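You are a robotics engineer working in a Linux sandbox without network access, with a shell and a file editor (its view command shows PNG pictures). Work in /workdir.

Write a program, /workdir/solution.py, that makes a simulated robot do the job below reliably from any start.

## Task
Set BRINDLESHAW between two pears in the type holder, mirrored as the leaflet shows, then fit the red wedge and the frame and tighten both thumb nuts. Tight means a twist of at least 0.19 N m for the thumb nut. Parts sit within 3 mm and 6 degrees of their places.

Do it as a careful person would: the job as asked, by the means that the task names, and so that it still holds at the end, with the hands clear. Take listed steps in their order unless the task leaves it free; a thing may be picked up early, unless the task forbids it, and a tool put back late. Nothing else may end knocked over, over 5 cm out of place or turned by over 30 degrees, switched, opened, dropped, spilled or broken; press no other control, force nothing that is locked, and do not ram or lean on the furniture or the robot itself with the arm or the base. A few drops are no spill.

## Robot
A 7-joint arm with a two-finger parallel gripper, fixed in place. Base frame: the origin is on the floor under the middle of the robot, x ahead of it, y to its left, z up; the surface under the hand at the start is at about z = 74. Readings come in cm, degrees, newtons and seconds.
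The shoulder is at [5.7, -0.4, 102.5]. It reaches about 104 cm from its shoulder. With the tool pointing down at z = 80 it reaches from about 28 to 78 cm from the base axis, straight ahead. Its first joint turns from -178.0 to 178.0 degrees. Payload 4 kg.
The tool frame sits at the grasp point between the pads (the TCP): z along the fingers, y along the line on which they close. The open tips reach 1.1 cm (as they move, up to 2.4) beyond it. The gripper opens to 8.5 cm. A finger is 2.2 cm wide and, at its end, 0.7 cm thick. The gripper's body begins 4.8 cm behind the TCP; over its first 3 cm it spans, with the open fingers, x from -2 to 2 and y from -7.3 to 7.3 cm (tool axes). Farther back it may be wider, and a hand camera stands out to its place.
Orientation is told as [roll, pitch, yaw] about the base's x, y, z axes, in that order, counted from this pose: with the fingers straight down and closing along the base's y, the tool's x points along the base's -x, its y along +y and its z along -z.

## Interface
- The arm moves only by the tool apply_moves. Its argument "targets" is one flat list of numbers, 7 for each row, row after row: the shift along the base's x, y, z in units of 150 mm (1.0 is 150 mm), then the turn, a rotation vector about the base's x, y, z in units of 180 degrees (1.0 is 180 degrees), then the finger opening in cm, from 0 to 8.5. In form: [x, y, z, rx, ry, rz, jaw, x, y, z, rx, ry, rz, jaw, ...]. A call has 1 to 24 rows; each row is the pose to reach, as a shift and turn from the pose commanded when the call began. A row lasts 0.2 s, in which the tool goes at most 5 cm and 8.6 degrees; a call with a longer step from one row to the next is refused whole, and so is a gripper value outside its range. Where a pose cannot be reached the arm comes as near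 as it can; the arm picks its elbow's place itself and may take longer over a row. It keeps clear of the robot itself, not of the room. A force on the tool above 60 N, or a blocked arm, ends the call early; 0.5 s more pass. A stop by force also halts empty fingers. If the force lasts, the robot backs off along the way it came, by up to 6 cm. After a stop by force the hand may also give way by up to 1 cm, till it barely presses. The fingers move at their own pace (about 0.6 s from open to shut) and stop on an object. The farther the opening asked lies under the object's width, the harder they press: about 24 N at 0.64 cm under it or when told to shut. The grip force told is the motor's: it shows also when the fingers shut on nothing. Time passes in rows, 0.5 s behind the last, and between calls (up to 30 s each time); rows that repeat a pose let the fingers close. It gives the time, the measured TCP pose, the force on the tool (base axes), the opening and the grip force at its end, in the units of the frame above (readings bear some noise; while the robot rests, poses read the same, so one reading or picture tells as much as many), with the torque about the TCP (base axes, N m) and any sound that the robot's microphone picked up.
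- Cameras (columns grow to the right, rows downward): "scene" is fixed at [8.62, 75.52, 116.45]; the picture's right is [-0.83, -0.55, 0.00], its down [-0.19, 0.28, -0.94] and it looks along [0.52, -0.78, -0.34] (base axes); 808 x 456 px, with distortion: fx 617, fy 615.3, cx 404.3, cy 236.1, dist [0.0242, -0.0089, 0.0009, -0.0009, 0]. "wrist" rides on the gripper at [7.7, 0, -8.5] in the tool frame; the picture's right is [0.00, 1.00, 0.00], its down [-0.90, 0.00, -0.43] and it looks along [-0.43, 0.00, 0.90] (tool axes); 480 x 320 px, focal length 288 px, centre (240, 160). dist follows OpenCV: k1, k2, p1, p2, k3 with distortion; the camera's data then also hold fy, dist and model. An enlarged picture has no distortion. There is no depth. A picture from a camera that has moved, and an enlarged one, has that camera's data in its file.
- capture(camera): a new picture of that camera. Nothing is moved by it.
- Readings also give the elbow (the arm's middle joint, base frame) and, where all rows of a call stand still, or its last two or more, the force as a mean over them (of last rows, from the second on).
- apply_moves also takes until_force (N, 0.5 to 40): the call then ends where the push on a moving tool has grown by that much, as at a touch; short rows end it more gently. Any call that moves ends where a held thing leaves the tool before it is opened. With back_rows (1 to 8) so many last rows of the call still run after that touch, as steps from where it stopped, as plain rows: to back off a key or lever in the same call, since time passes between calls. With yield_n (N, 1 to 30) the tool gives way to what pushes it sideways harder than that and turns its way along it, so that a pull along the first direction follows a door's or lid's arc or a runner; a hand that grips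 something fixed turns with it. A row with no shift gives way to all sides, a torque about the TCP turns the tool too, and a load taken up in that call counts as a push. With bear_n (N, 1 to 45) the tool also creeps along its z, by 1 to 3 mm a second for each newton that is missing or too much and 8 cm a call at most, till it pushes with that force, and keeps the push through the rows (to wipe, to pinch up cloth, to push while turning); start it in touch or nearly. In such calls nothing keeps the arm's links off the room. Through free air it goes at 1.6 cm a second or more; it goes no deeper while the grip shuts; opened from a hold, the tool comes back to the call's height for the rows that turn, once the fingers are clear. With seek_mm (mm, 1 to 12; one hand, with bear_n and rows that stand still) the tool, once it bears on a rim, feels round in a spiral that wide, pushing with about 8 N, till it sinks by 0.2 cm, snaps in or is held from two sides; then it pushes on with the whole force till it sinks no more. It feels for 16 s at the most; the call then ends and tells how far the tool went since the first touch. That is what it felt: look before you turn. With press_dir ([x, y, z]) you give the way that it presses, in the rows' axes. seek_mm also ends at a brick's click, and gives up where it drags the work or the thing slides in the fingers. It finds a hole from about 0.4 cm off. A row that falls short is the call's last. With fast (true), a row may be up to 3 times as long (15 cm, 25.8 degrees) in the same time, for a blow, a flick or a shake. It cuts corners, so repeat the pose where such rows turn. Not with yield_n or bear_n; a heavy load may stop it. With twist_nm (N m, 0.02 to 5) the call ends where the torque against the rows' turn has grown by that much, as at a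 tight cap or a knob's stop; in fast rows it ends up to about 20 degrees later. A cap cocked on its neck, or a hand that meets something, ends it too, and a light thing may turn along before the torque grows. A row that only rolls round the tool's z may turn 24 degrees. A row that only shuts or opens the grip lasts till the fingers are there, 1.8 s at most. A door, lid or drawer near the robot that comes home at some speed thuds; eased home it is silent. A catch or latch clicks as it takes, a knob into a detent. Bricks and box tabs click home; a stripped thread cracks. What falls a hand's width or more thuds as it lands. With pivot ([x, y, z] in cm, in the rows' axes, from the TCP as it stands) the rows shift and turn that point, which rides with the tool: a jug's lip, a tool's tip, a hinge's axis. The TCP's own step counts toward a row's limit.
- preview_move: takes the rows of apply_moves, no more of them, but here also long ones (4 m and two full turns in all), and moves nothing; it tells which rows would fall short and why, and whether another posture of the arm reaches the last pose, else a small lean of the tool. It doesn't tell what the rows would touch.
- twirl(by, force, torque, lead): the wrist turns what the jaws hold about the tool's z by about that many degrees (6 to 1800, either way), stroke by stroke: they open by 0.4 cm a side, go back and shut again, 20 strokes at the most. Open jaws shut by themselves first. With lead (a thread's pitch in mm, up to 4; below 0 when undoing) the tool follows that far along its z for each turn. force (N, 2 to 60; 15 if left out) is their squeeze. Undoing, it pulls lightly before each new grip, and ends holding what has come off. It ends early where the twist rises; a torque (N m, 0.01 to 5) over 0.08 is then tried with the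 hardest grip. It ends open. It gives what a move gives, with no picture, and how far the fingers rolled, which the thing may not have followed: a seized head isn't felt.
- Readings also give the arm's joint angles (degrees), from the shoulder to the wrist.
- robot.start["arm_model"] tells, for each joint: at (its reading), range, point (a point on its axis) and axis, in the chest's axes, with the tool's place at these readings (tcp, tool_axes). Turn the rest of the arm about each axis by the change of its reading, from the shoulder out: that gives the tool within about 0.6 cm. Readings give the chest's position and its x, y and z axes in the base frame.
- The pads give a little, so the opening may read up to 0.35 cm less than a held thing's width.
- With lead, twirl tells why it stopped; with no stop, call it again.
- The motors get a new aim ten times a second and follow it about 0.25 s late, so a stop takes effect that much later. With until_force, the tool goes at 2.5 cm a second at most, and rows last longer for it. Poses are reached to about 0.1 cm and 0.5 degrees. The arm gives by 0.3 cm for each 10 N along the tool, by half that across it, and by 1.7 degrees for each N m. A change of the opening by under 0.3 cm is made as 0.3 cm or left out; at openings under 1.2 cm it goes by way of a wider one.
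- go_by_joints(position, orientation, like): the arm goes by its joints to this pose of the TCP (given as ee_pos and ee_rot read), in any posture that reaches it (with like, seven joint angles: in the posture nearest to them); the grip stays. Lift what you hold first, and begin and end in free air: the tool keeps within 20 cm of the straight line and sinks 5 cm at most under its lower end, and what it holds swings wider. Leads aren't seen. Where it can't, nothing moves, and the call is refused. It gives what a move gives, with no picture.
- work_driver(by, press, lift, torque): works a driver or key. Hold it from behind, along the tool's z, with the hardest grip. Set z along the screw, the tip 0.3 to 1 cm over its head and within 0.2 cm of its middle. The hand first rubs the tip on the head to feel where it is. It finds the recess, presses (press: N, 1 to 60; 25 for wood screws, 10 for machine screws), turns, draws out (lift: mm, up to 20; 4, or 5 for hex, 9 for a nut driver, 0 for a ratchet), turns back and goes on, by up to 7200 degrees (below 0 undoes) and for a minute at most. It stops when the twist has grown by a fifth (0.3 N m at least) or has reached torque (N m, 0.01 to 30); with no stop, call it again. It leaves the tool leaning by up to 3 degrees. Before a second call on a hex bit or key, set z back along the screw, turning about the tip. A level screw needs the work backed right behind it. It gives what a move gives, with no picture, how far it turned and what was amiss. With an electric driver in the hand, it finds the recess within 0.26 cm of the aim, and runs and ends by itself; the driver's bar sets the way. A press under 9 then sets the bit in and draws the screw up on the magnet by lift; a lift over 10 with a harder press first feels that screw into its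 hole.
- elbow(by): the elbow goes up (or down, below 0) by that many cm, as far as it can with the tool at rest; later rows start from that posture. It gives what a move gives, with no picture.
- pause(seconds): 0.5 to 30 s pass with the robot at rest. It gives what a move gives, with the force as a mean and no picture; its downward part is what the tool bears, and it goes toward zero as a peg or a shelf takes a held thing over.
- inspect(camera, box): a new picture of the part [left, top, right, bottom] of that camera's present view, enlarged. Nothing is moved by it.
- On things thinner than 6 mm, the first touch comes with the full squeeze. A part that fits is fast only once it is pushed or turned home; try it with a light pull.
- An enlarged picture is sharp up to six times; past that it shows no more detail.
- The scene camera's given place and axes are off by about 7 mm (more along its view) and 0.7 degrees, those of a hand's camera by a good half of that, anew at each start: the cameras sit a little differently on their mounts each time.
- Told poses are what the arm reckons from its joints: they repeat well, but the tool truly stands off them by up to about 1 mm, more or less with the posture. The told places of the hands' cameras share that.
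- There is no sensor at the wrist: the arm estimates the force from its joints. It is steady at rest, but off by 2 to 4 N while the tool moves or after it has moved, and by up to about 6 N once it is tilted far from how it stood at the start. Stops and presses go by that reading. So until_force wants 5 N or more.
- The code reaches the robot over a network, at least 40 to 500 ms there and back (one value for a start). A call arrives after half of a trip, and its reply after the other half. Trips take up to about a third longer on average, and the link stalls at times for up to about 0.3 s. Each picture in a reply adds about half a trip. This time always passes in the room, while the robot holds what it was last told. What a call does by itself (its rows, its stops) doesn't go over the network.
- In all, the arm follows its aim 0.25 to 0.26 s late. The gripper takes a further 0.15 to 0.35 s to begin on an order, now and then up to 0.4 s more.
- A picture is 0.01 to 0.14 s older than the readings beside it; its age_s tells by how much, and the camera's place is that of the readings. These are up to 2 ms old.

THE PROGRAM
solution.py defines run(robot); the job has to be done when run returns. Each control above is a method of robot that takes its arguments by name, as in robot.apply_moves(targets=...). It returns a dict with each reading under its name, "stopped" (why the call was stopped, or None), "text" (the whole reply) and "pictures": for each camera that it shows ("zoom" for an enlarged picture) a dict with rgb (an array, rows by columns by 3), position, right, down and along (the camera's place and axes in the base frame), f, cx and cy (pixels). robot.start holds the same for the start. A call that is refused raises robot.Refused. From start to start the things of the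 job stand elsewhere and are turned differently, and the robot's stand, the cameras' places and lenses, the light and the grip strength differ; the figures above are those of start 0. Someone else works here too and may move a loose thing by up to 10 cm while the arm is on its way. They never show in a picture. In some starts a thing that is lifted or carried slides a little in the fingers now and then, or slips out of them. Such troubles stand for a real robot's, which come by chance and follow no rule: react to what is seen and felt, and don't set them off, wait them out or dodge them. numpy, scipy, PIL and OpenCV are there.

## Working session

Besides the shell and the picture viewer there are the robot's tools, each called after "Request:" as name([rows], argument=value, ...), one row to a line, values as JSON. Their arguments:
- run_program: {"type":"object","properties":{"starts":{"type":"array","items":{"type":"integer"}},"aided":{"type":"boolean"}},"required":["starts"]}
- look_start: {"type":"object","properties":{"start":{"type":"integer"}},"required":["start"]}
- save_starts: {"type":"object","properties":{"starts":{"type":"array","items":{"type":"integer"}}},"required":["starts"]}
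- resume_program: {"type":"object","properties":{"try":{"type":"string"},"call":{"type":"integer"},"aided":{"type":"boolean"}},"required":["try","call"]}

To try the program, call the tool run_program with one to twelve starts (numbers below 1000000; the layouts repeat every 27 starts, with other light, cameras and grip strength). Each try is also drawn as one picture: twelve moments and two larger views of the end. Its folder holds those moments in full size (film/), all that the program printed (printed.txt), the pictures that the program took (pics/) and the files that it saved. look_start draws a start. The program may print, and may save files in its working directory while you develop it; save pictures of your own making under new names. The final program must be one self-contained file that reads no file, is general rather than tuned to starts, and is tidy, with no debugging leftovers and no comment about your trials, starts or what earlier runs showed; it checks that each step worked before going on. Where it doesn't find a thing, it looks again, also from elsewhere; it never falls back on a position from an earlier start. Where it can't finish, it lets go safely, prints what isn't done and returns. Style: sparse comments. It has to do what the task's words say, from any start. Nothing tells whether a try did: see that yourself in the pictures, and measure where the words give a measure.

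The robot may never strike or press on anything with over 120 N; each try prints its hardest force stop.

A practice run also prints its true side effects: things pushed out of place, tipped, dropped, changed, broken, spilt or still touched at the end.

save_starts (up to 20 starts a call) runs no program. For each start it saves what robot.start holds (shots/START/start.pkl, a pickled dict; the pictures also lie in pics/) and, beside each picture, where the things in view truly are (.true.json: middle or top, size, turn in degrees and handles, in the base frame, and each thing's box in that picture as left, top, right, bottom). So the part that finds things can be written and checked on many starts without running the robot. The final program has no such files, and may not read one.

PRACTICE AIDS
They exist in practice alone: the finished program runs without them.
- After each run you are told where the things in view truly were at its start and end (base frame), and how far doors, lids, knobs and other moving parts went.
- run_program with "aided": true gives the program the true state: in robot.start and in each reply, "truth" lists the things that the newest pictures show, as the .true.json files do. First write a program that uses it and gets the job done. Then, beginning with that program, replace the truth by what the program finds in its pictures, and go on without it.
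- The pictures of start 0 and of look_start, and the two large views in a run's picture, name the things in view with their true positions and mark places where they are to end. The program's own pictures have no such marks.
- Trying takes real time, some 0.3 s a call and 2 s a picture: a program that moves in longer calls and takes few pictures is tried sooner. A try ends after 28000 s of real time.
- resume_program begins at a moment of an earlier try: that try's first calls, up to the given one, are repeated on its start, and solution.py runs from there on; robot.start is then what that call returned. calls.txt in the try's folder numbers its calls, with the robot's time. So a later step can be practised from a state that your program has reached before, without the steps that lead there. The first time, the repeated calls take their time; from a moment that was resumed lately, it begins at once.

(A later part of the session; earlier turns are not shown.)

View /workdir/tmp/a.png

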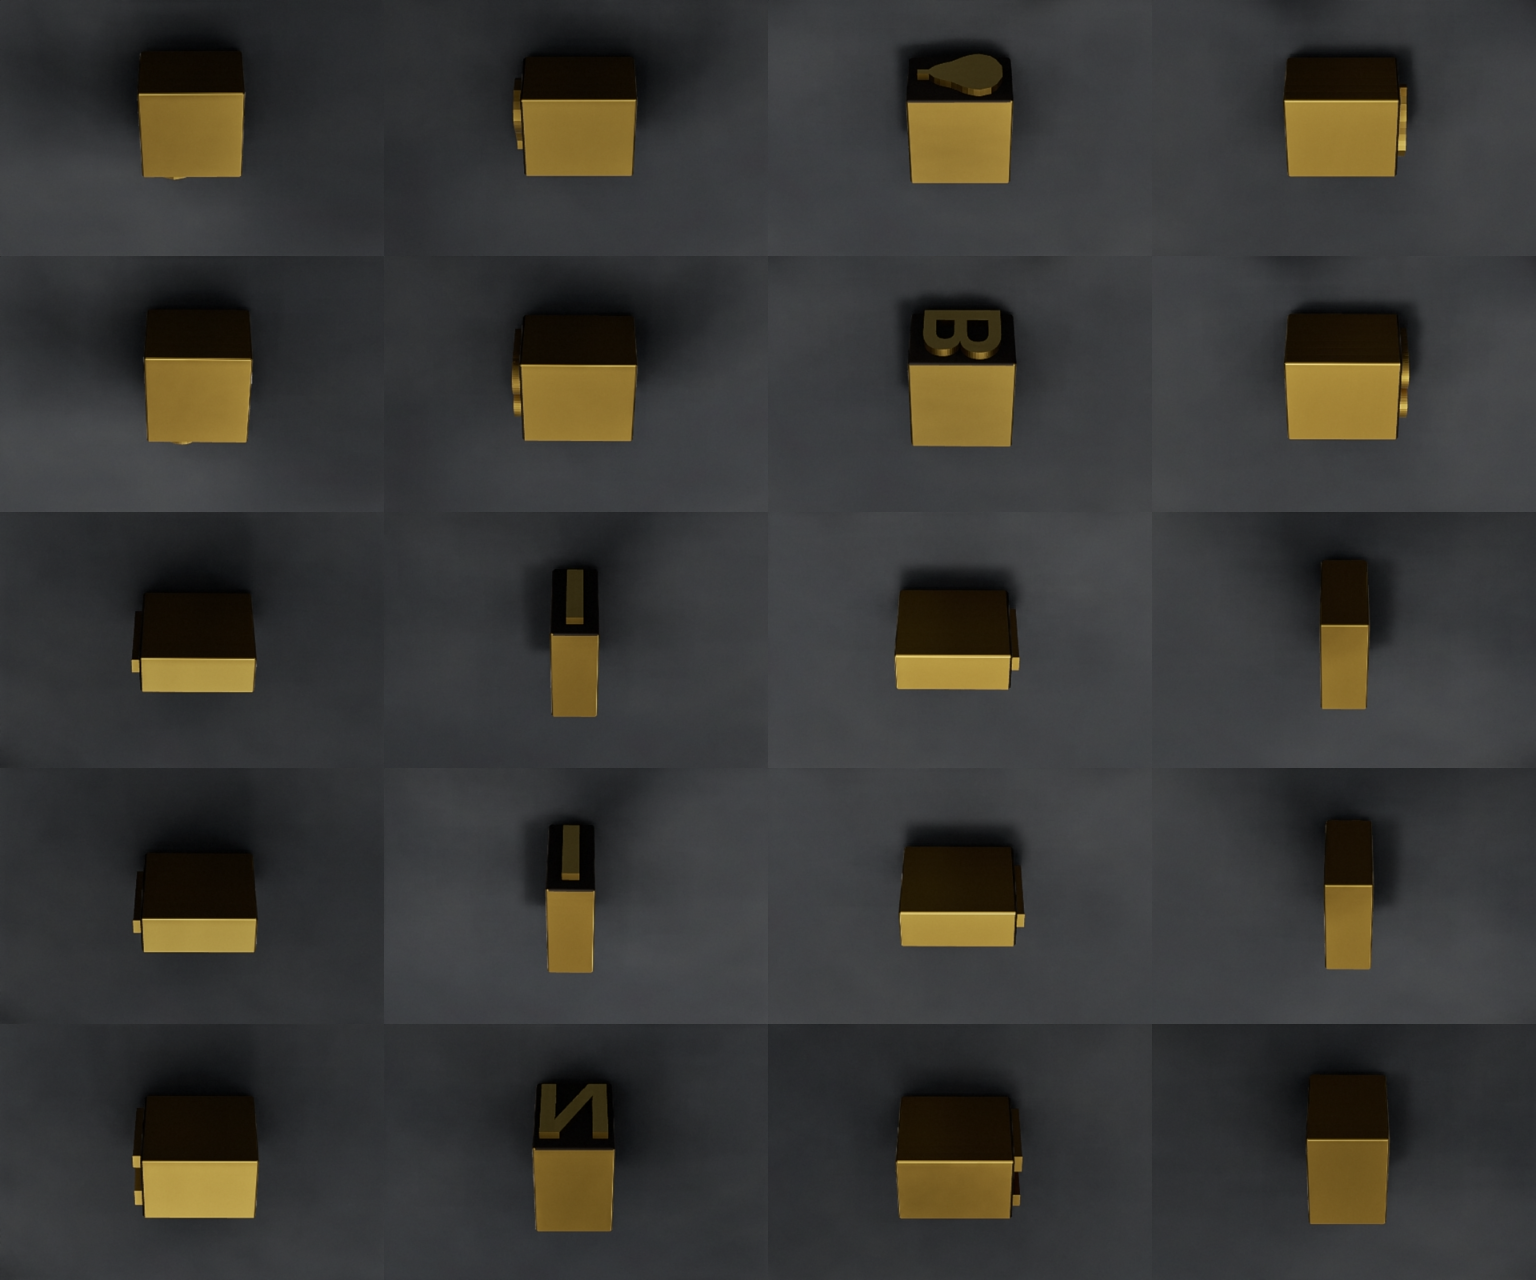

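```bash
cd /workdir && wc -l part1.py part2.py && cat part1.py
```

```text
  690 part1.py
  689 part2.py
 1379 total
"""Sets a mirrored line of foil type, wedges it, fits the frame and tightens its nuts.

Units are cm and degrees. Poses are 4x4 matrices in the base frame. A part's origin is the
middle of its foot, with x along the line of type and z up. The hand's origin is the TCP, with
z up when the fingers point down, y along their closing line and the camera on the -x side.
"""
import collections
import contextlib
import itertools

import cv2
import numpy as np
from scipy.ndimage import gaussian_filter1d
from scipy.optimize import least_squares
from scipy.spatial.transform import Rotation

LINE = ["*", *"BRINDLESHAW", "*", "wedge"]  # from the holder's right end; * is a pear
ORDER = [*LINE, "frame", "nut", "nut"]

PLATE_SIZE = (31.6, 4.6)
PLATE_HEIGHT = 2.6
SLOT_END = 10.45
SLOT_DEPTH = 0.6
WINDOW_SIZE = (20.92, 2.1)
STUD_PLACE = 14.0
TRAY_FLOOR = 0.4
REST_HEIGHT = 1.4
TABLE_GUESS = 74.0

PAD_HALF = 1.1
CAMERA_TILT = 25.5
CAMERA_PLACE = (-7.69, 0.0, 8.42)
PICTURE_SIZE = np.array([480, 320])
FOCAL = 288.0
FRAME_VIEW = (100, 0, 380, 187)

# Width of each sort, and the outline of its face as seen from above, in 0.01 mm.
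#FACES#

BRIGHT = (0.5, 0.5, 0.0)
PALE = (0.0, 0.0, 1.0)
DARK = (0.0, 0.0, -1.0)
RED = (0.7, -1.4, 0.7)
BLUE = (-0.6, 0.0, 1.0)
WARM = (1.0, 0.0, -1.0)
YELLOW = (-1.0, 2.0, -1.0)


class Trouble(Exception):
    """A step went wrong and may be tried again."""


class Stuck(Exception):
    """The job cannot go on."""


def pose(x=0.0, y=0.0, z=0.0, yaw=0.0, pitch=0.0, roll=0.0):
    T = np.eye(4)
    T[:3, :3] = Rotation.from_euler("ZYX", [yaw, pitch, roll], degrees=True).as_matrix()
    T[:3, 3] = x, y, z
    return T


def numbers(T):
    """x, y, z, yaw, pitch and roll of a pose."""
    yaw = np.arctan2(T[1, 0], T[0, 0])
    pitch = np.arctan2(-T[2, 0], np.hypot(T[0, 0], T[1, 0]))
    return np.r_[T[:3, 3], np.degrees([yaw, pitch, np.arctan2(T[2, 1], T[2, 2])])]


def relative(A, B):
    return np.linalg.inv(A) @ B


def transform(T, points):
    return np.asarray(points, float) @ T[:3, :3].T + T[:3, 3]


def wrap(angle, period=360):
    return (angle + period / 2) % period - period / 2


def bearing(point):
    return np.degrees(np.arctan2(point[1], point[0]))


def heading(angle):
    return np.array([np.cos(np.radians(angle)), np.sin(np.radians(angle)), 0.0])


def apart(A, B):
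    return np.linalg.norm(A[:2, 3] - B[:2, 3])


def lean(T):
    return np.degrees(np.arccos(np.clip(T[2, 2], -1, 1)))


def rectangle(length, width):
    return np.array([[-1, -1], [1, -1], [1, 1], [-1, 1]]) * [length / 2, width / 2]


def circle(radius, sides=40):
    return radius * np.array([heading(a)[:2] for a in np.arange(sides) * 360 / sides])


def raised(polygon, z):
    return np.c_[polygon, np.full(len(polygon), z)]


def segments(corners):
    return list(zip(corners, np.roll(corners, -1, axis=0)))


def edge_points(lines, colour, step):
    """Rows of point, direction and colour mix; the mix is higher to the left of each line."""
    rows = [np.zeros((0, 9))]
    for a, b in lines:
        length = np.linalg.norm(b - a)
        count = max(1, round(length / step))
        points = a + (np.arange(count)[:, None] + 0.5) / count * (b - a)
        rows.append(np.c_[points, np.tile(np.r_[(b - a) / length, colour], (count, 1))])
    return np.vstack(rows)


class Part:
    """Size and visible edges of a part.

    tips is the fingertips' height over its foot, turn the angle after which it looks the same.
    """

    def __init__(self, name, size, tips, edges, turn=360):
        self.name, self.tips, self.top_edges, self.turn = name, tips, edges, turn
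        self.width, self.depth, self.height = size

    def edges(self, view, T):
        return self.top_edges

    def held(self):
        """The part as seen between the pads."""
        return self

    def face(self):
        """The part as seen when its neighbours hide all but its top."""
        return Part(self.name, (self.width, self.depth, self.height), 0, self.top_edges)

    def top(self, T):
        return transform(T, [0, 0, self.height])


class Block(Part):
    """A convex part, whose silhouette counts as well."""

    corners = None

    def silhouette(self, view, T):
        pixels = view.project(transform(T, self.corners)).astype(np.float32)
        return segments(self.corners[cv2.convexHull(pixels, True, True, False)[:, 0]])


class Sort(Block):
    def __init__(self, name):
        width, text = FACES[name]
        self.outline = [np.array([p.split(",") for p in loop.split()], float) / 1000
                     for loop in text.split("/")]
        lines = [line for loop in self.outline for line in segments(raised(loop, 2.3))]
        super().__init__(name, (width, 2.0, 2.3), 0.85, edge_points(lines, BRIGHT, 0.06),
                         180 if name in "HIO" else 360)
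        self.corners = np.vstack([raised(rectangle(width, 2.0), z) for z in (0, 2.1)])

    def edges(self, view, T):
        foot = [(a, b) for a, b in self.silhouette(view, T) if a[2] == b[2] == 0]
        return np.vstack([self.top_edges, edge_points(foot, DARK, 0.08)])


class Wedge(Block):
    """From above, its tapered foot hardly shows."""

    FOOT = raised(rectangle(0.6, 1.75), 0)

    def __init__(self, hidden_above=np.inf):
        self.corners = np.vstack([raised(rectangle(1.1, 1.94), 0.5),
                                  raised(rectangle(1.09, 1.98), 2.0)])
        self.hidden_above = hidden_above
        top = edge_points(segments(self.corners[4:]), (1.3, -0.7, 0), 0.06)
        super().__init__("wedge", (1.1, 2.0, 2.0), 0.85, top, 180)

    def edges(self, view, T):
        outer = self.silhouette(view, T)
        known = {(*a, *b) for a, b in outer}
        inner = [(a, b) for a, b in segments(self.corners[4:]) if (*a, *b) not in known]
        edges = np.vstack([edge_points(outer, RED, 0.06), edge_points(inner, (1, 0, 0), 0.06)])
        return edges[(np.abs(edges[:, 4]) > 0.9) | (edges[:, 2] < self.hidden_above)]

    def held(self):
        return Wedge(hidden_above=self.tips)


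class Fallen(Block):
    """A sort or the wedge, any way up on the bare table."""

    def __init__(self, part):
        wedge = part.name == "wedge"
        super().__init__(part.name, (part.width, part.depth, part.height), 0,
                         part.top_edges[:0] if wedge else part.top_edges)
        self.corners = np.vstack([part.corners, Wedge.FOOT]) if wedge else part.corners

    def edges(self, view, T):
        eye = relative(T, view.pose)[:3, 3]
        outline = edge_points(self.silhouette(view, T), WARM, 0.06)
        return np.vstack([outline, self.top_edges]) if eye[2] > 0.5 * np.linalg.norm(eye) else outline

    def box(self, T):
        """The corners of the box that holds it."""
        return transform(T, np.vstack([raised(rectangle(self.width, self.depth), z)
                                       for z in (0, self.height)]))


def make_parts():
    parts = {name: Sort(name) for name in FACES}
    parts["wedge"] = Wedge()
    plate = segments(raised(rectangle(*PLATE_SIZE), 0))
    edges = np.vstack([edge_points(plate[::2], PALE, 0.25), edge_points(plate[1::2], PALE, 0.1)])
    parts["holder"] = Part("holder", (*PLATE_SIZE, 0), 0, edges, 180)
    outer = segments(raised(rectangle(*PLATE_SIZE), 0.6))
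    window = segments(raised(rectangle(*WINDOW_SIZE)[::-1], 0.6))
    holes = [line for x in (-STUD_PLACE, STUD_PLACE)
             for line in segments(raised(circle(0.365, 20)[::-1] + [x, 0], 0.6))]
    edges = np.vstack([edge_points(outer[::2] + window[::2], BLUE, 0.25),
                       edge_points(outer[1::2] + window[1::2] + holes, BLUE, 0.1)])
    parts["frame"] = Part("frame", (*PLATE_SIZE, 0.6), 0.1, edges, 180)
    rings = segments(raised(circle(1.205, 72), 1.0)) + segments(raised(circle(0.33)[::-1], 1.0))
    parts["nut"] = Part("nut", (2.55, 2.55, 1.0), 0.25, edge_points(rings, BRIGHT, 1), 0)
    return parts


PARTS = make_parts()


def place_in_slot(index):
    """A piece's pose relative to the holder; the slot's play is shared out along the line."""
    widths = [PARTS[name].width for name in LINE[:index + 1]]
    play = 0.2 if LINE[index] == "wedge" else 0.07 + 0.006 * index
    return pose(SLOT_END - sum(widths) + widths[-1] / 2 - play, 0, -SLOT_DEPTH)


def line_of_faces():
    rows = []
    for index, name in enumerate(LINE[:-1]):
        edges = PARTS[name].top_edges[::2]
        rows.append(np.c_[transform(place_in_slot(index), edges[:, :3]), edges[:, 3:]])
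    return Part("line", (2 * SLOT_END, 2.0, 1.7), 0, np.vstack(rows))


class View:
    """A hand-camera picture. mount is the camera's true pose relative to its told one."""

    def __init__(self, picture, mount, tint=1.0):
        self.rgb = np.float32(picture["rgb"]) / np.float32(tint)
        self.focal = picture["f"]
        self.centre = np.array([picture["cx"], picture["cy"]]) - 0.5
        self.told = np.eye(4)
        axes = np.array([picture["right"], picture["down"], picture["along"]]).T
        self.told[:3, :3] = Rotation.from_matrix(axes).as_matrix()
        self.told[:3, 3] = picture["position"]
        self.pose = self.told @ mount

    def project(self, points):
        local = (points - self.pose[:3, 3]) @ self.pose[:3, :3]
        return self.focal * local[..., :2] / np.maximum(local[..., 2:], 0.1) + self.centre

    def on_plane(self, pixels, z):
        rays = np.c_[(np.asarray(pixels) - self.centre) / self.focal, np.ones(len(pixels))]
        rays = rays @ self.pose[:3, :3].T
        return self.pose[:3, 3] + rays * (z - self.pose[2, 3]) / np.minimum(rays[:, 2:], -0.2)

    def sample(self, pixels, rgb=None):
        """Colours at these pixels; NaN outside the picture."""
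        pixels = pixels.astype(np.float32)
        return cv2.remap(self.rgb if rgb is None else rgb, pixels[..., 0], pixels[..., 1],
                         cv2.INTER_LINEAR, borderValue=(np.nan,) * 3)


class Plan:
    """A picture redrawn as a map of one level plane."""

    def __init__(self, view, z, cell):
        corners = view.on_plane(rectangle(*PICTURE_SIZE) + PICTURE_SIZE / 2, z)
        self.z, self.cell, self.origin = z, cell, corners.min(0)[:2]
        columns, rows = (np.ptp(corners, axis=0)[:2] / cell).astype(int) + 1
        grid = self.points(np.stack(np.meshgrid(np.arange(columns), np.arange(rows)), -1))
        shrink = cell * view.focal / np.linalg.norm(corners.mean(0) - view.pose[:3, 3])
        smooth = cv2.GaussianBlur(view.rgb, (0, 0), 0.4 * shrink) if shrink > 1.5 else None
        rgb = view.sample(view.project(grid), smooth)
        self.seen = np.isfinite(rgb[..., 0])
        self.rgb = np.nan_to_num(rgb)

    def points(self, cells):
        xy = self.origin + np.asarray(cells, float) * self.cell
        return np.concatenate([xy, np.full(xy.shape[:-1] + (1,), self.z)], -1)

    def mix(self, colour):
        return self.rgb @ np.float32(colour)

    def disc(self, diameter):
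        return cv2.getStructuringElement(cv2.MORPH_ELLIPSE, (int(diameter / self.cell) | 1,) * 2)

    def boxes(self, mask):
        """Middle, yaw of the long side, length and width of each blob."""
        found = []
        for contour in cv2.findContours(mask.astype(np.uint8), cv2.RETR_EXTERNAL,
                                        cv2.CHAIN_APPROX_SIMPLE)[0]:
            middle, (a, b), angle = cv2.minAreaRect(contour)
            found.append((self.points(middle), angle if a > b else angle + 90,
                          (max(a, b) + 1) * self.cell, (min(a, b) + 1) * self.cell))
        return found


class Match:
    """Where a picture shows the edges of a part, looked for within reach of pose T."""

    def __init__(self, view, part, T, reach):
        edges = part.edges(view, T)
        points = transform(T, edges[:, :3])
        pixels = view.project(points)
        along = view.project(points + 0.01 * edges[:, 3:6] @ T[:3, :3].T) - pixels
        normals = np.c_[-along[:, 1], along[:, 0]]
        normals /= np.linalg.norm(normals, axis=1, keepdims=True) + 1e-9
        scale = view.focal / np.linalg.norm(points - view.pose[:3, 3], axis=1)
        inside = ((pixels > 4) & (pixels < PICTURE_SIZE - 5)).all(1)
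        span = max(3, int(reach * np.median(scale[inside]))) if inside.any() else 3
        steps = np.arange(-span, span + 0.1, 0.5)
        colours = view.sample(pixels[:, None] + steps[:, None] * normals[:, None])
        profile = (colours * edges[:, None, 6:]).sum(-1)
        fall = np.nan_to_num(-2 * gaussian_filter1d(profile, 1.8, 1, order=1, mode="nearest"))
        peaks = (fall[:, 1:-1] >= fall[:, :-2]) & (fall[:, 1:-1] > fall[:, 2:])
        best = (peaks * fall[:, 1:-1] * (1 - 0.5 * (steps[1:-1] / span) ** 2)).argmax(1)
        rows = np.arange(len(edges))
        before, peak, after = (fall[rows, best + k] for k in range(3))
        offset = steps[best + 1] + 0.25 * (before - after) / np.minimum(before - 2 * peak + after,
                                                                        -1e-6)
        good = inside & peaks[rows, best] & (peak > 4)
        self.view, self.visible = view, inside.sum()
        self.points, self.normals, self.scale = edges[good, :3], normals[good], scale[good]
        self.pixels = pixels[good] + offset[good, None] * self.normals

    def errors(self, T, spread=0.0):
        """Distances from the edges seen, in cm. spread is how far, in pixels, they bleed out."""
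        off = self.view.project(transform(T, self.points)) - self.pixels
        return ((off * self.normals).sum(1) + spread) / self.scale


def agreement(matches, T, spread, tolerance=0.02):
    """The share of the part's edges in view that lie where pose T puts them."""
    close = sum((np.abs(m.errors(T, spread)) < np.maximum(tolerance, 0.8 / m.scale)).sum()
                for m in matches)
    return close / max(20, sum(m.visible for m in matches))


def solve(errors, x, scale):
    """Robust least squares for unknowns that are about 1 in size and likely near 0."""
    for _ in range(6):
        now = errors(x)
        slope = np.stack([(errors(x + 1e-3 * e) - now) / 1e-3 for e in np.eye(len(x))], 1)
        weighted = slope.T / (scale ** 2 + now ** 2)
        x = x - np.linalg.solve(weighted @ slope + np.eye(len(x)), weighted @ now + x)
    return x


def fit(views, part, guess, slack, reach):
    """The pose near guess that suits the pictures best, and how well it does.

    slack tells how far x, y, z, yaw, pitch and roll may be off.
    """
    x, T = np.zeros(7), guess
    reaches = [reach]
    while reaches[-1] > 0.07:
        reaches.append(0.6 * reaches[-1])
    for reach in reaches + reaches[-1:]:
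        matches = [Match(view, part, T, reach) for view in views]

        def errors(x):
            moved = guess @ pose(*x[:6] * slack)
            return np.concatenate([m.errors(moved, 0.3 * x[6]) for m in matches])

        x = solve(errors, x, max(0.012, 0.25 * reach))
        T = guess @ pose(*x[:6] * slack)
    return T, agreement(matches, T, 0.3 * x[6])


def calibrate(views, holder):
    """The camera's true mount and the holder's pose, from views of the holder."""
    slack = np.array([0.5, 0.5, 0.5, 0.6, 0.6, 0.6, 1, 1, 1, 2, 0.3])
    x = np.zeros(len(slack))

    def apply(x):
        values = x * slack
        mount = pose(*values[:6])
        for view in views:
            view.pose = view.told @ mount
        return mount, holder @ pose(*values[6:10]), values[10]

    for reach in (1.0, 0.7, 0.5, 0.3, 0.15, 0.1):
        T = apply(x)[1]
        matches = [Match(view, PARTS["holder"], T, reach) for view in views]

        def errors(x):
            state = apply(x)[1:]
            return np.concatenate([m.errors(*state) for m in matches])

        x = solve(errors, x, 0.25 * reach)
    mount, T, spread = apply(x)
    return mount, T, agreement(matches, T, spread, 0.06)


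class Reader:
    """Tells sorts by their faces, at any turn."""

    CELL, HALF, PLAY = 0.07, 19, 4

    def __init__(self):
        side, fine = 2 * self.HALF + 1, 4
        self.labels, faces, masks = [], [], []

        def draw(loops, yaw):
            canvas = np.zeros((side * fine,) * 2, np.uint8)
            turn = pose(yaw=yaw)[:2, :2].T * fine / self.CELL
            cv2.fillPoly(canvas, [np.round(loop @ turn + (side * fine - 1) / 2).astype(np.int32)
                                  for loop in loops], 255)
            return cv2.resize(canvas, (side, side), interpolation=cv2.INTER_AREA) / 255

        for name in FACES:
            part = PARTS[name]
            for yaw in range(0, part.turn, 5):
                mask = draw([rectangle(part.width - 0.1, 1.8)], yaw).ravel() > 0.5
                face = cv2.GaussianBlur(draw(part.outline, yaw), (0, 0), 0.7).ravel()
                face = (face - face[mask].mean()) * mask
                self.labels.append((name, yaw))
                faces.append(face / np.linalg.norm(face))
                masks.append(mask)
        self.faces, self.masks = np.float32(faces).T, np.float32(masks).T

    def read(self, plan, light, middle):
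        """Name, pose and likeness of the face about this point."""
        cell = (middle[:2] - plan.origin) / plan.cell
        side = 2 * self.HALF + 1
        patch = cv2.getRectSubPix(light, (side + 2 * self.PLAY,) * 2, tuple(cell))
        windows = np.lib.stride_tricks.sliding_window_view(patch - patch.mean(), (side, side))
        windows = windows.reshape(-1, side * side)
        spread = windows ** 2 @ self.masks - (windows @ self.masks) ** 2 / self.masks.sum(0)
        likeness = windows @ self.faces / np.sqrt(np.maximum(spread, 0) + 1e4)
        window, label = np.unravel_index(likeness.argmax(), likeness.shape)
        row, column = divmod(window, 2 * self.PLAY + 1)
        x, y, z = plan.points(cell + [column - self.PLAY, row - self.PLAY])
        name, yaw = self.labels[label]
        return name, pose(x, y, z - PARTS[name].height, yaw), float(likeness.max())

    def find(self, view, floor):
        plan = Plan(view, floor + PARTS["*"].height, self.CELL)
        light = plan.mix(BRIGHT)
        strokes = cv2.morphologyEx(light, cv2.MORPH_TOPHAT, plan.disc(1.6))
        near = cv2.dilate(strokes, plan.disc(1.0))
        red, green, blue = np.moveaxis(plan.rgb, -1, 0)
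        yellow = (blue < 0.92 * light) & (green > 0.82 * red)
        found = [self.read(plan, light, middle) for middle, _, length, _
                 in plan.boxes((strokes > np.maximum(40, 0.6 * near)) & yellow)
                 if 1.0 < length < 2.8]
        return [sighting for sighting in found if sighting[2] > 0.85]


def find_wedges(view, floor):
    plan = Plan(view, floor + 1.5, 0.07)
    red = cv2.GaussianBlur(plan.mix(RED), (0, 0), 1)
    return [("wedge", pose(*middle[:2], floor, yaw + 90), 0.8)
            for middle, yaw, length, width in plan.boxes(red > max(25, 0.45 * red.max()))
            if 1.5 < length < 4 and 0.7 < width < 3]


def find_fallen(view, floor, colour):
    """Pose on the floor, length and width of each upturned side of this colour."""
    plan = Plan(view, floor + 1.6, 0.07)
    image = cv2.GaussianBlur(plan.mix(colour), (0, 0), 1)
    image = cv2.morphologyEx(image, cv2.MORPH_OPEN, plan.disc(0.5))
    mask = image > np.maximum(25, 0.55 * cv2.dilate(image, plan.disc(3)))
    return [(pose(*middle[:2], floor, yaw), length, width)
            for middle, yaw, length, width in plan.boxes(mask) if 1.7 < length < 3 and width > 0.6]


def resting_pose(views, model, place):
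    """Which way up a fallen piece lies at a place whose yaw follows its sides."""
    results = []
    for turn in Rotation.create_group("O").as_matrix():
        T = place.copy()
        T[:3, :3] = place[:3, :3] @ turn
        T = T @ pose(z=-model.height / 2)
        T = lifted(T, place[2, 3] - model.box(T)[:, 2].min())
        T, quality = fit(views, model, T, (0.15, 0.15, 0.15, 2, 2, 2), 0.3)
        results.append(((quality - 0.4) * sum(len(model.edges(view, T)) for view in views), T))
    print('DBG resting', [(round(s), relative(place, T)[:3, 2].round().astype(int).tolist()) for s, T in sorted(results, key=lambda r: -r[0])[:8]])  #DBG
    return max(results, key=lambda result: result[0])[1]


def find_nuts(view, floor):
    nut = PARTS["nut"]
    plan = Plan(view, floor + nut.height, 0.07)
    radius = np.hypot(*np.mgrid[-23:24, -23:24]) * plan.cell
    ring = cv2.GaussianBlur(np.float32((radius > 0.33) & (radius < 1.23)), (0, 0), 1)
    likeness = cv2.matchTemplate(plan.mix(PALE), ring, cv2.TM_CCOEFF_NORMED)
    likeness *= cv2.matchTemplate(plan.mix(PALE), ring, cv2.TM_CCOEFF) > 20 * ring.size * ring.var()
    best = cv2.dilate(likeness, plan.disc(2))
    return [("nut", pose(*plan.points([column + 23, row + 23])[:2], floor),
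             float(likeness[row, column]))
            for row, column in np.argwhere((likeness > 0.8) & (likeness == best))]


def find_bars(view, name, z):
    """The holder's plate, on its brown base, or the blue frame."""
    part = PARTS[name]
    plan = Plan(view, z + part.height, 0.12)
    image = cv2.GaussianBlur(plan.mix(BLUE) if name == "frame" else plan.rgb.min(-1), (0, 0), 1)
    low, high = np.percentile(image[plan.seen], [40, 99])
    aside, warmth = (1.7, -1) if name == "frame" else (2.9, 1)
    probes = np.array([[[x, y, part.height] for x in range(-14, 15) for y in (-aside, aside)]])
    found = []
    for share in (0.35, 0.55, 0.75):
        for middle, yaw, length, width in plan.boxes(image > low + share * (high - low)):
            if abs(length - part.width) < 3 and 3.5 < width < 7:
                T, quality = fit([view], part, pose(*middle[:2], z, yaw), (1, 1, 1, 2, 0, 0), 1.0)
                red, _, blue = view.sample(view.project(transform(T, probes)))[0].T
                coloured = np.mean(warmth * (red - blue) > 0.15 * (red + blue)) > 0.5
                if coloured and quality > 0.5 and abs(T[2, 3] - z) < 2:
                    found.append((name, T, quality))
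    return sorted(found, key=lambda s: -s[2])[:1]


def clutter(view, middle, points):
    """The share of these points that do not look like the bare ground round middle."""
    ring = middle + raised(np.vstack([circle(radius) for radius in (2.5, 3.5, 4.5)]), 0)
    ground, colours = (np.log(view.sample(view.project(p[None]))[0] + 5) for p in (ring, points))
    return np.mean(np.abs(colours - np.nanmedian(ground, axis=0)).max(1) > 0.6)


def right_way_up(view, part, T):
    """Of a nearly symmetric face's two turns, the one that suits its outline better."""
    face, results = part.face(), []
    for yaw in (0, 180):
        turned = fit([view], face, T @ pose(yaw=yaw), (0.2, 0.2, 0.2, 3, 0.5, 0.5), 0.1)[0]
        errors = Match(view, face, turned, 0.08).errors(turned)
        results.append((np.minimum(np.abs(errors - np.median(errors)), 0.02).mean(), yaw))
    print('DBG way up', np.array(results)[:, 0] * 1000)  #DBG
    return T @ pose(yaw=min(results)[1])


def tip_reach(opening):
    """How far the fingertips stand beyond the TCP."""
    return np.sqrt(5.7 ** 2 - (opening / 2 - 0.6) ** 2) - 3.28


class Arm:
    """Straight moves of the hand. aim holds its commanded x, y, z, yaw, pitch and roll."""

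    def __init__(self, robot):
        self.robot, self.reading = robot, robot.start
        self.jaw = float(np.clip(self.reading["width"], 0, 8.5))
        self.mount, self.tint = np.eye(4), np.ones(3)
        self.aim = self.measured()
        model = robot.start["arm_model"]
        joints = np.array(model["point"])
        self.shoulder = np.array(self.reading["chest position"]) + [*joints[0, :2], joints[1, 2]]
        self.upper, self.fore = np.linalg.norm(np.diff(joints[[1, 3, 5]], axis=0), axis=1)
        self.wrist = np.linalg.norm(joints[5] - model["tcp"])

    def reaches(self, T):
        """Whether the hand gets there with the elbow up and the wrist not bent too far."""
        wrist = transform(T, [0, 0, self.wrist]) - self.shoulder
        distance = np.linalg.norm(wrist)
        if not 26 < distance < self.upper + self.fore - 1.2:
            return False
        out = wrist / distance
        up = np.array([0, 0, 1]) - out[2] * out
        along = (self.fore ** 2 - self.upper ** 2 + distance ** 2) / (2 * distance)
        forearm = along * out - np.sqrt(self.fore ** 2 - along ** 2) * up / np.linalg.norm(up)
        return forearm @ T[:3, 2] < 0.42 * self.fore

    def measured(self):
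        """The hand's pose as read; its yaw counts whole turns as the last joint does."""
        place = self.reading["ee_pos"]
        roll, pitch, yaw = self.reading["ee_rot"]
        by_joint = self.reading["joint angles"][6] + 180 + bearing(place)
        return np.r_[place, by_joint + wrap(yaw - by_joint), pitch, roll]

    def hand(self):
        return pose(*self.aim)

    def camera(self):
        axes = np.array([[0, 1, 0, 0], [1, 0, 0, 0], [0, 0, -1, 0], [0, 0, 0, 1]])
        return self.hand() @ pose(*CAMERA_PLACE, pitch=-CAMERA_TILT) @ axes @ self.mount

    def follow(self, path, jaw=None, **options):
        """Runs through these aims. False if a touch, a loss or the arm's reach ended it."""
        self.jaw = self.jaw if jaw is None else float(np.clip(jaw, 0, 8.5))
        for first in range(0, len(path), 20):
            start, rows = self.hand(), []
            for aim in path[first:first + 20]:
                turn = Rotation.from_matrix(pose(*aim)[:3, :3] @ start[:3, :3].T)
                rows += [*(aim[:3] - start[:3, 3]) / 15, *turn.as_rotvec() / np.pi, self.jaw]
            self.reading = self.robot.apply_moves(targets=[float(v) for v in rows], **options)
            now = self.measured()
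            now[3] = aim[3] + wrap(now[3] - aim[3])
            if self.reading["stopped"] or "out of reach" in self.reading["text"]:
                self.aim = now
                return False
            self.aim = aim.copy()
        return True

    def go(self, goal, jaw=None, step=4.0, rest=1, **options):
        change = goal - self.aim
        count = int(max(np.linalg.norm(change[:3]) / step, np.abs(change[3:]).sum() / 8.3)) + 1
        path = [self.aim + change * (k + 1) / count for k in range(count)]
        return self.follow(path + path[-1:] * rest, jaw, **options)

    def adjust(self, T, **options):
        """To pose T, turning the short way."""
        goal = numbers(T)
        goal[3] = self.aim[3] + wrap(goal[3] - self.aim[3])
        return self.go(goal, **options)

    def shift(self, offset, **options):
        return self.go(self.aim + np.r_[offset, 0, 0, 0], **options)

    def unfold(self):
        """Takes up the posture that the rest reckons with: elbow on top, joints mid-range."""
        try:
            self.reading = self.robot.go_by_joints(
                position=[45, 0, TABLE_GUESS + 32], orientation=[0, 0, 180], like=[0, 12, 0, 90, 0, 78, 0])
        except self.robot.Refused:
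            self.raise_elbow()
        self.aim = self.measured()

    def raise_elbow(self):
        if abs(self.reading["joint angles"][2]) > 12:
            self.reading = self.robot.elbow(by=20)
            print('DBG elbow', self.reading['joint angles'], self.measured() - self.aim)  #DBG

    def set_jaw(self, opening):
        self.follow([self.aim] * 5, opening)
        return self.reading["width"]

    def twirl(self, **options):
        """Screws on with the fingers. True if the twist rose to the torque asked."""
        self.reading = self.robot.twirl(**options)
        self.aim, self.jaw = self.measured(), self.reading["width"]
        print('DBG twirl', options, self.reading['fingers rolled'], self.reading['stopped'], self.aim)  #DBG
        return "torque" in (self.reading["stopped"] or "")

    def picture(self, point=None, span=None):
        """The whole view, or one enlarged about a point so as to be span cm high."""
        if point is None:
            return View(self.robot.capture(camera="wrist")["pictures"]["wrist"], self.mount, self.tint)
        x, y, depth = transform(np.linalg.inv(self.camera()), point)
        half = PICTURE_SIZE / 2 * np.clip(span * FOCAL / depth / PICTURE_SIZE[1], 1 / 6, 0.95)
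        middle = np.clip(PICTURE_SIZE / 2 + FOCAL * np.array([x, y]) / depth,
                         half, PICTURE_SIZE - half)
        return self.enlarged([*middle - half, *middle + half])

    def enlarged(self, box):
        reply = self.robot.inspect(camera="wrist", box=[float(v) for v in box])
        return View(reply["pictures"]["zoom"], self.mount, self.tint)


def unwound(T):
    """The numbers of a hand pose, with the yaw that the last joint allows."""
    aim = numbers(T)
    middle = bearing(aim) + 180
    aim[3] = middle + wrap(aim[3] - middle)
    return aim


def lifted(T, height):
    return pose(z=height) @ T


def hand_for(camera):
    """The hand pose for a camera that looks down the z axis of this pose."""
    return camera @ pose(pitch=CAMERA_TILT) @ pose(*-np.array(CAMERA_PLACE))


def camera_above(point, height):
    """The hand pose that puts the camera straight over a point, fingers on the robot's side."""
    return hand_for(pose(*point[:2], point[2] + height, bearing(point) + 180))
```

```bash
cd /workdir && cat build.py resume.py tmp/body_drop.py && ls runs
```

```text
import sys,re
final='--final' in sys.argv
s=''.join(open(f).read() for f in ('part1.py','part2.py')).replace('#FACES#\n',open('faces.txt').read())
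if final:
    s=''.join(l for l in s.splitlines(True) if not l.rstrip().endswith('#DBG'))
else:
    s=s.replace("print('DBG ","dbg('")
    s+='''

def dbg(*a):
    with open('log.txt','a') as f: print(*a,file=f)
'''
open('solution.py','w').write(s)
# usage: resume.py run body.py  -> solution.py that restores the Job state of that run and runs body(job)
import sys,pickle,base64,subprocess
subprocess.run(['python3','build.py','part1.py','part2.py'])
S=open(f'runs/{sys.argv[1]}/state.pkl','rb').read()
s=open('solution.py').read()
s+=f'''

{open(sys.argv[2]).read()}

def run(robot):
    import pickle,base64
    np.set_printoptions(precision=2, suppress=True, linewidth=200)
    S=pickle.loads(base64.b64decode({base64.b64encode(S)!r}))
    robot.start.setdefault('arm_model',S['start']['arm_model'])
    job=Job(robot)
    job.holder,job.arm.mount,job.horizon,job.sightings,job.arm.tint=S['holder'],S['mount'],S['horizon'],S['sightings'],S['tint']
    job.table=job.holder[2,3]-PLATE_HEIGHT
    body(job)
'''
open('solution.py','w').write(s)
def inject(job, plan):
    carry = job.carry
    def dropping(T):
        k = len(job.fitted)
        if k in plan and job.held.top_edges is not None and lean(job.grip) < 5:
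            x, y, z, yaw, pitch, roll = plan.pop(k)
            p = transform(job.holder, [x, y, 0])
            job.travel(pose(p[0], p[1], 85, bearing(p) + yaw))
            job.arm.go(np.r_[p[:2], 85, job.arm.aim[3], pitch, roll])
            job.arm.go(np.r_[p[:2], z, job.arm.aim[3:]])
            dbg('INJECT', job.held.name, job.arm.aim)
            job.arm.set_jaw(6); job.arm.shift([0, 0, 5]); job.arm.set_jaw(0.0); job.arm.set_jaw(0.0)
            job.checked(True)
        carry(T)
    job.carry = dropping

def body(job):
    inject(job, {0: (5, -10, 79, 270, 70, 0), 1: (-2, 0, 82, 270, 60, 0), 2: (0, 6, 82, 200, 40, 30), 3: (-5, -9, 79, 90, 60, 0),
                 4: (-27, -4, 81, 230, 50, 0), 5: (-6, -4.5, 82, 300, 50, 0)})
    ORDER[6:] = []
    job.run()
002_start1
004_start0
005_start0
006_start0
007_start0
008_start1
008_start12
008_start24
008_start3
008_start7
008_start9
009_start0
010_start0
011_start0
012_start0
013_start0
014_start0
015_start0
016_start0
017_start0
018_start1
018_start2
018_start3
018_start4
019_start2
019_start4
020_start18
020_start2
021_start10
021_start2
021_start4
021_start5
021_start6
021_start8
022_start5
```

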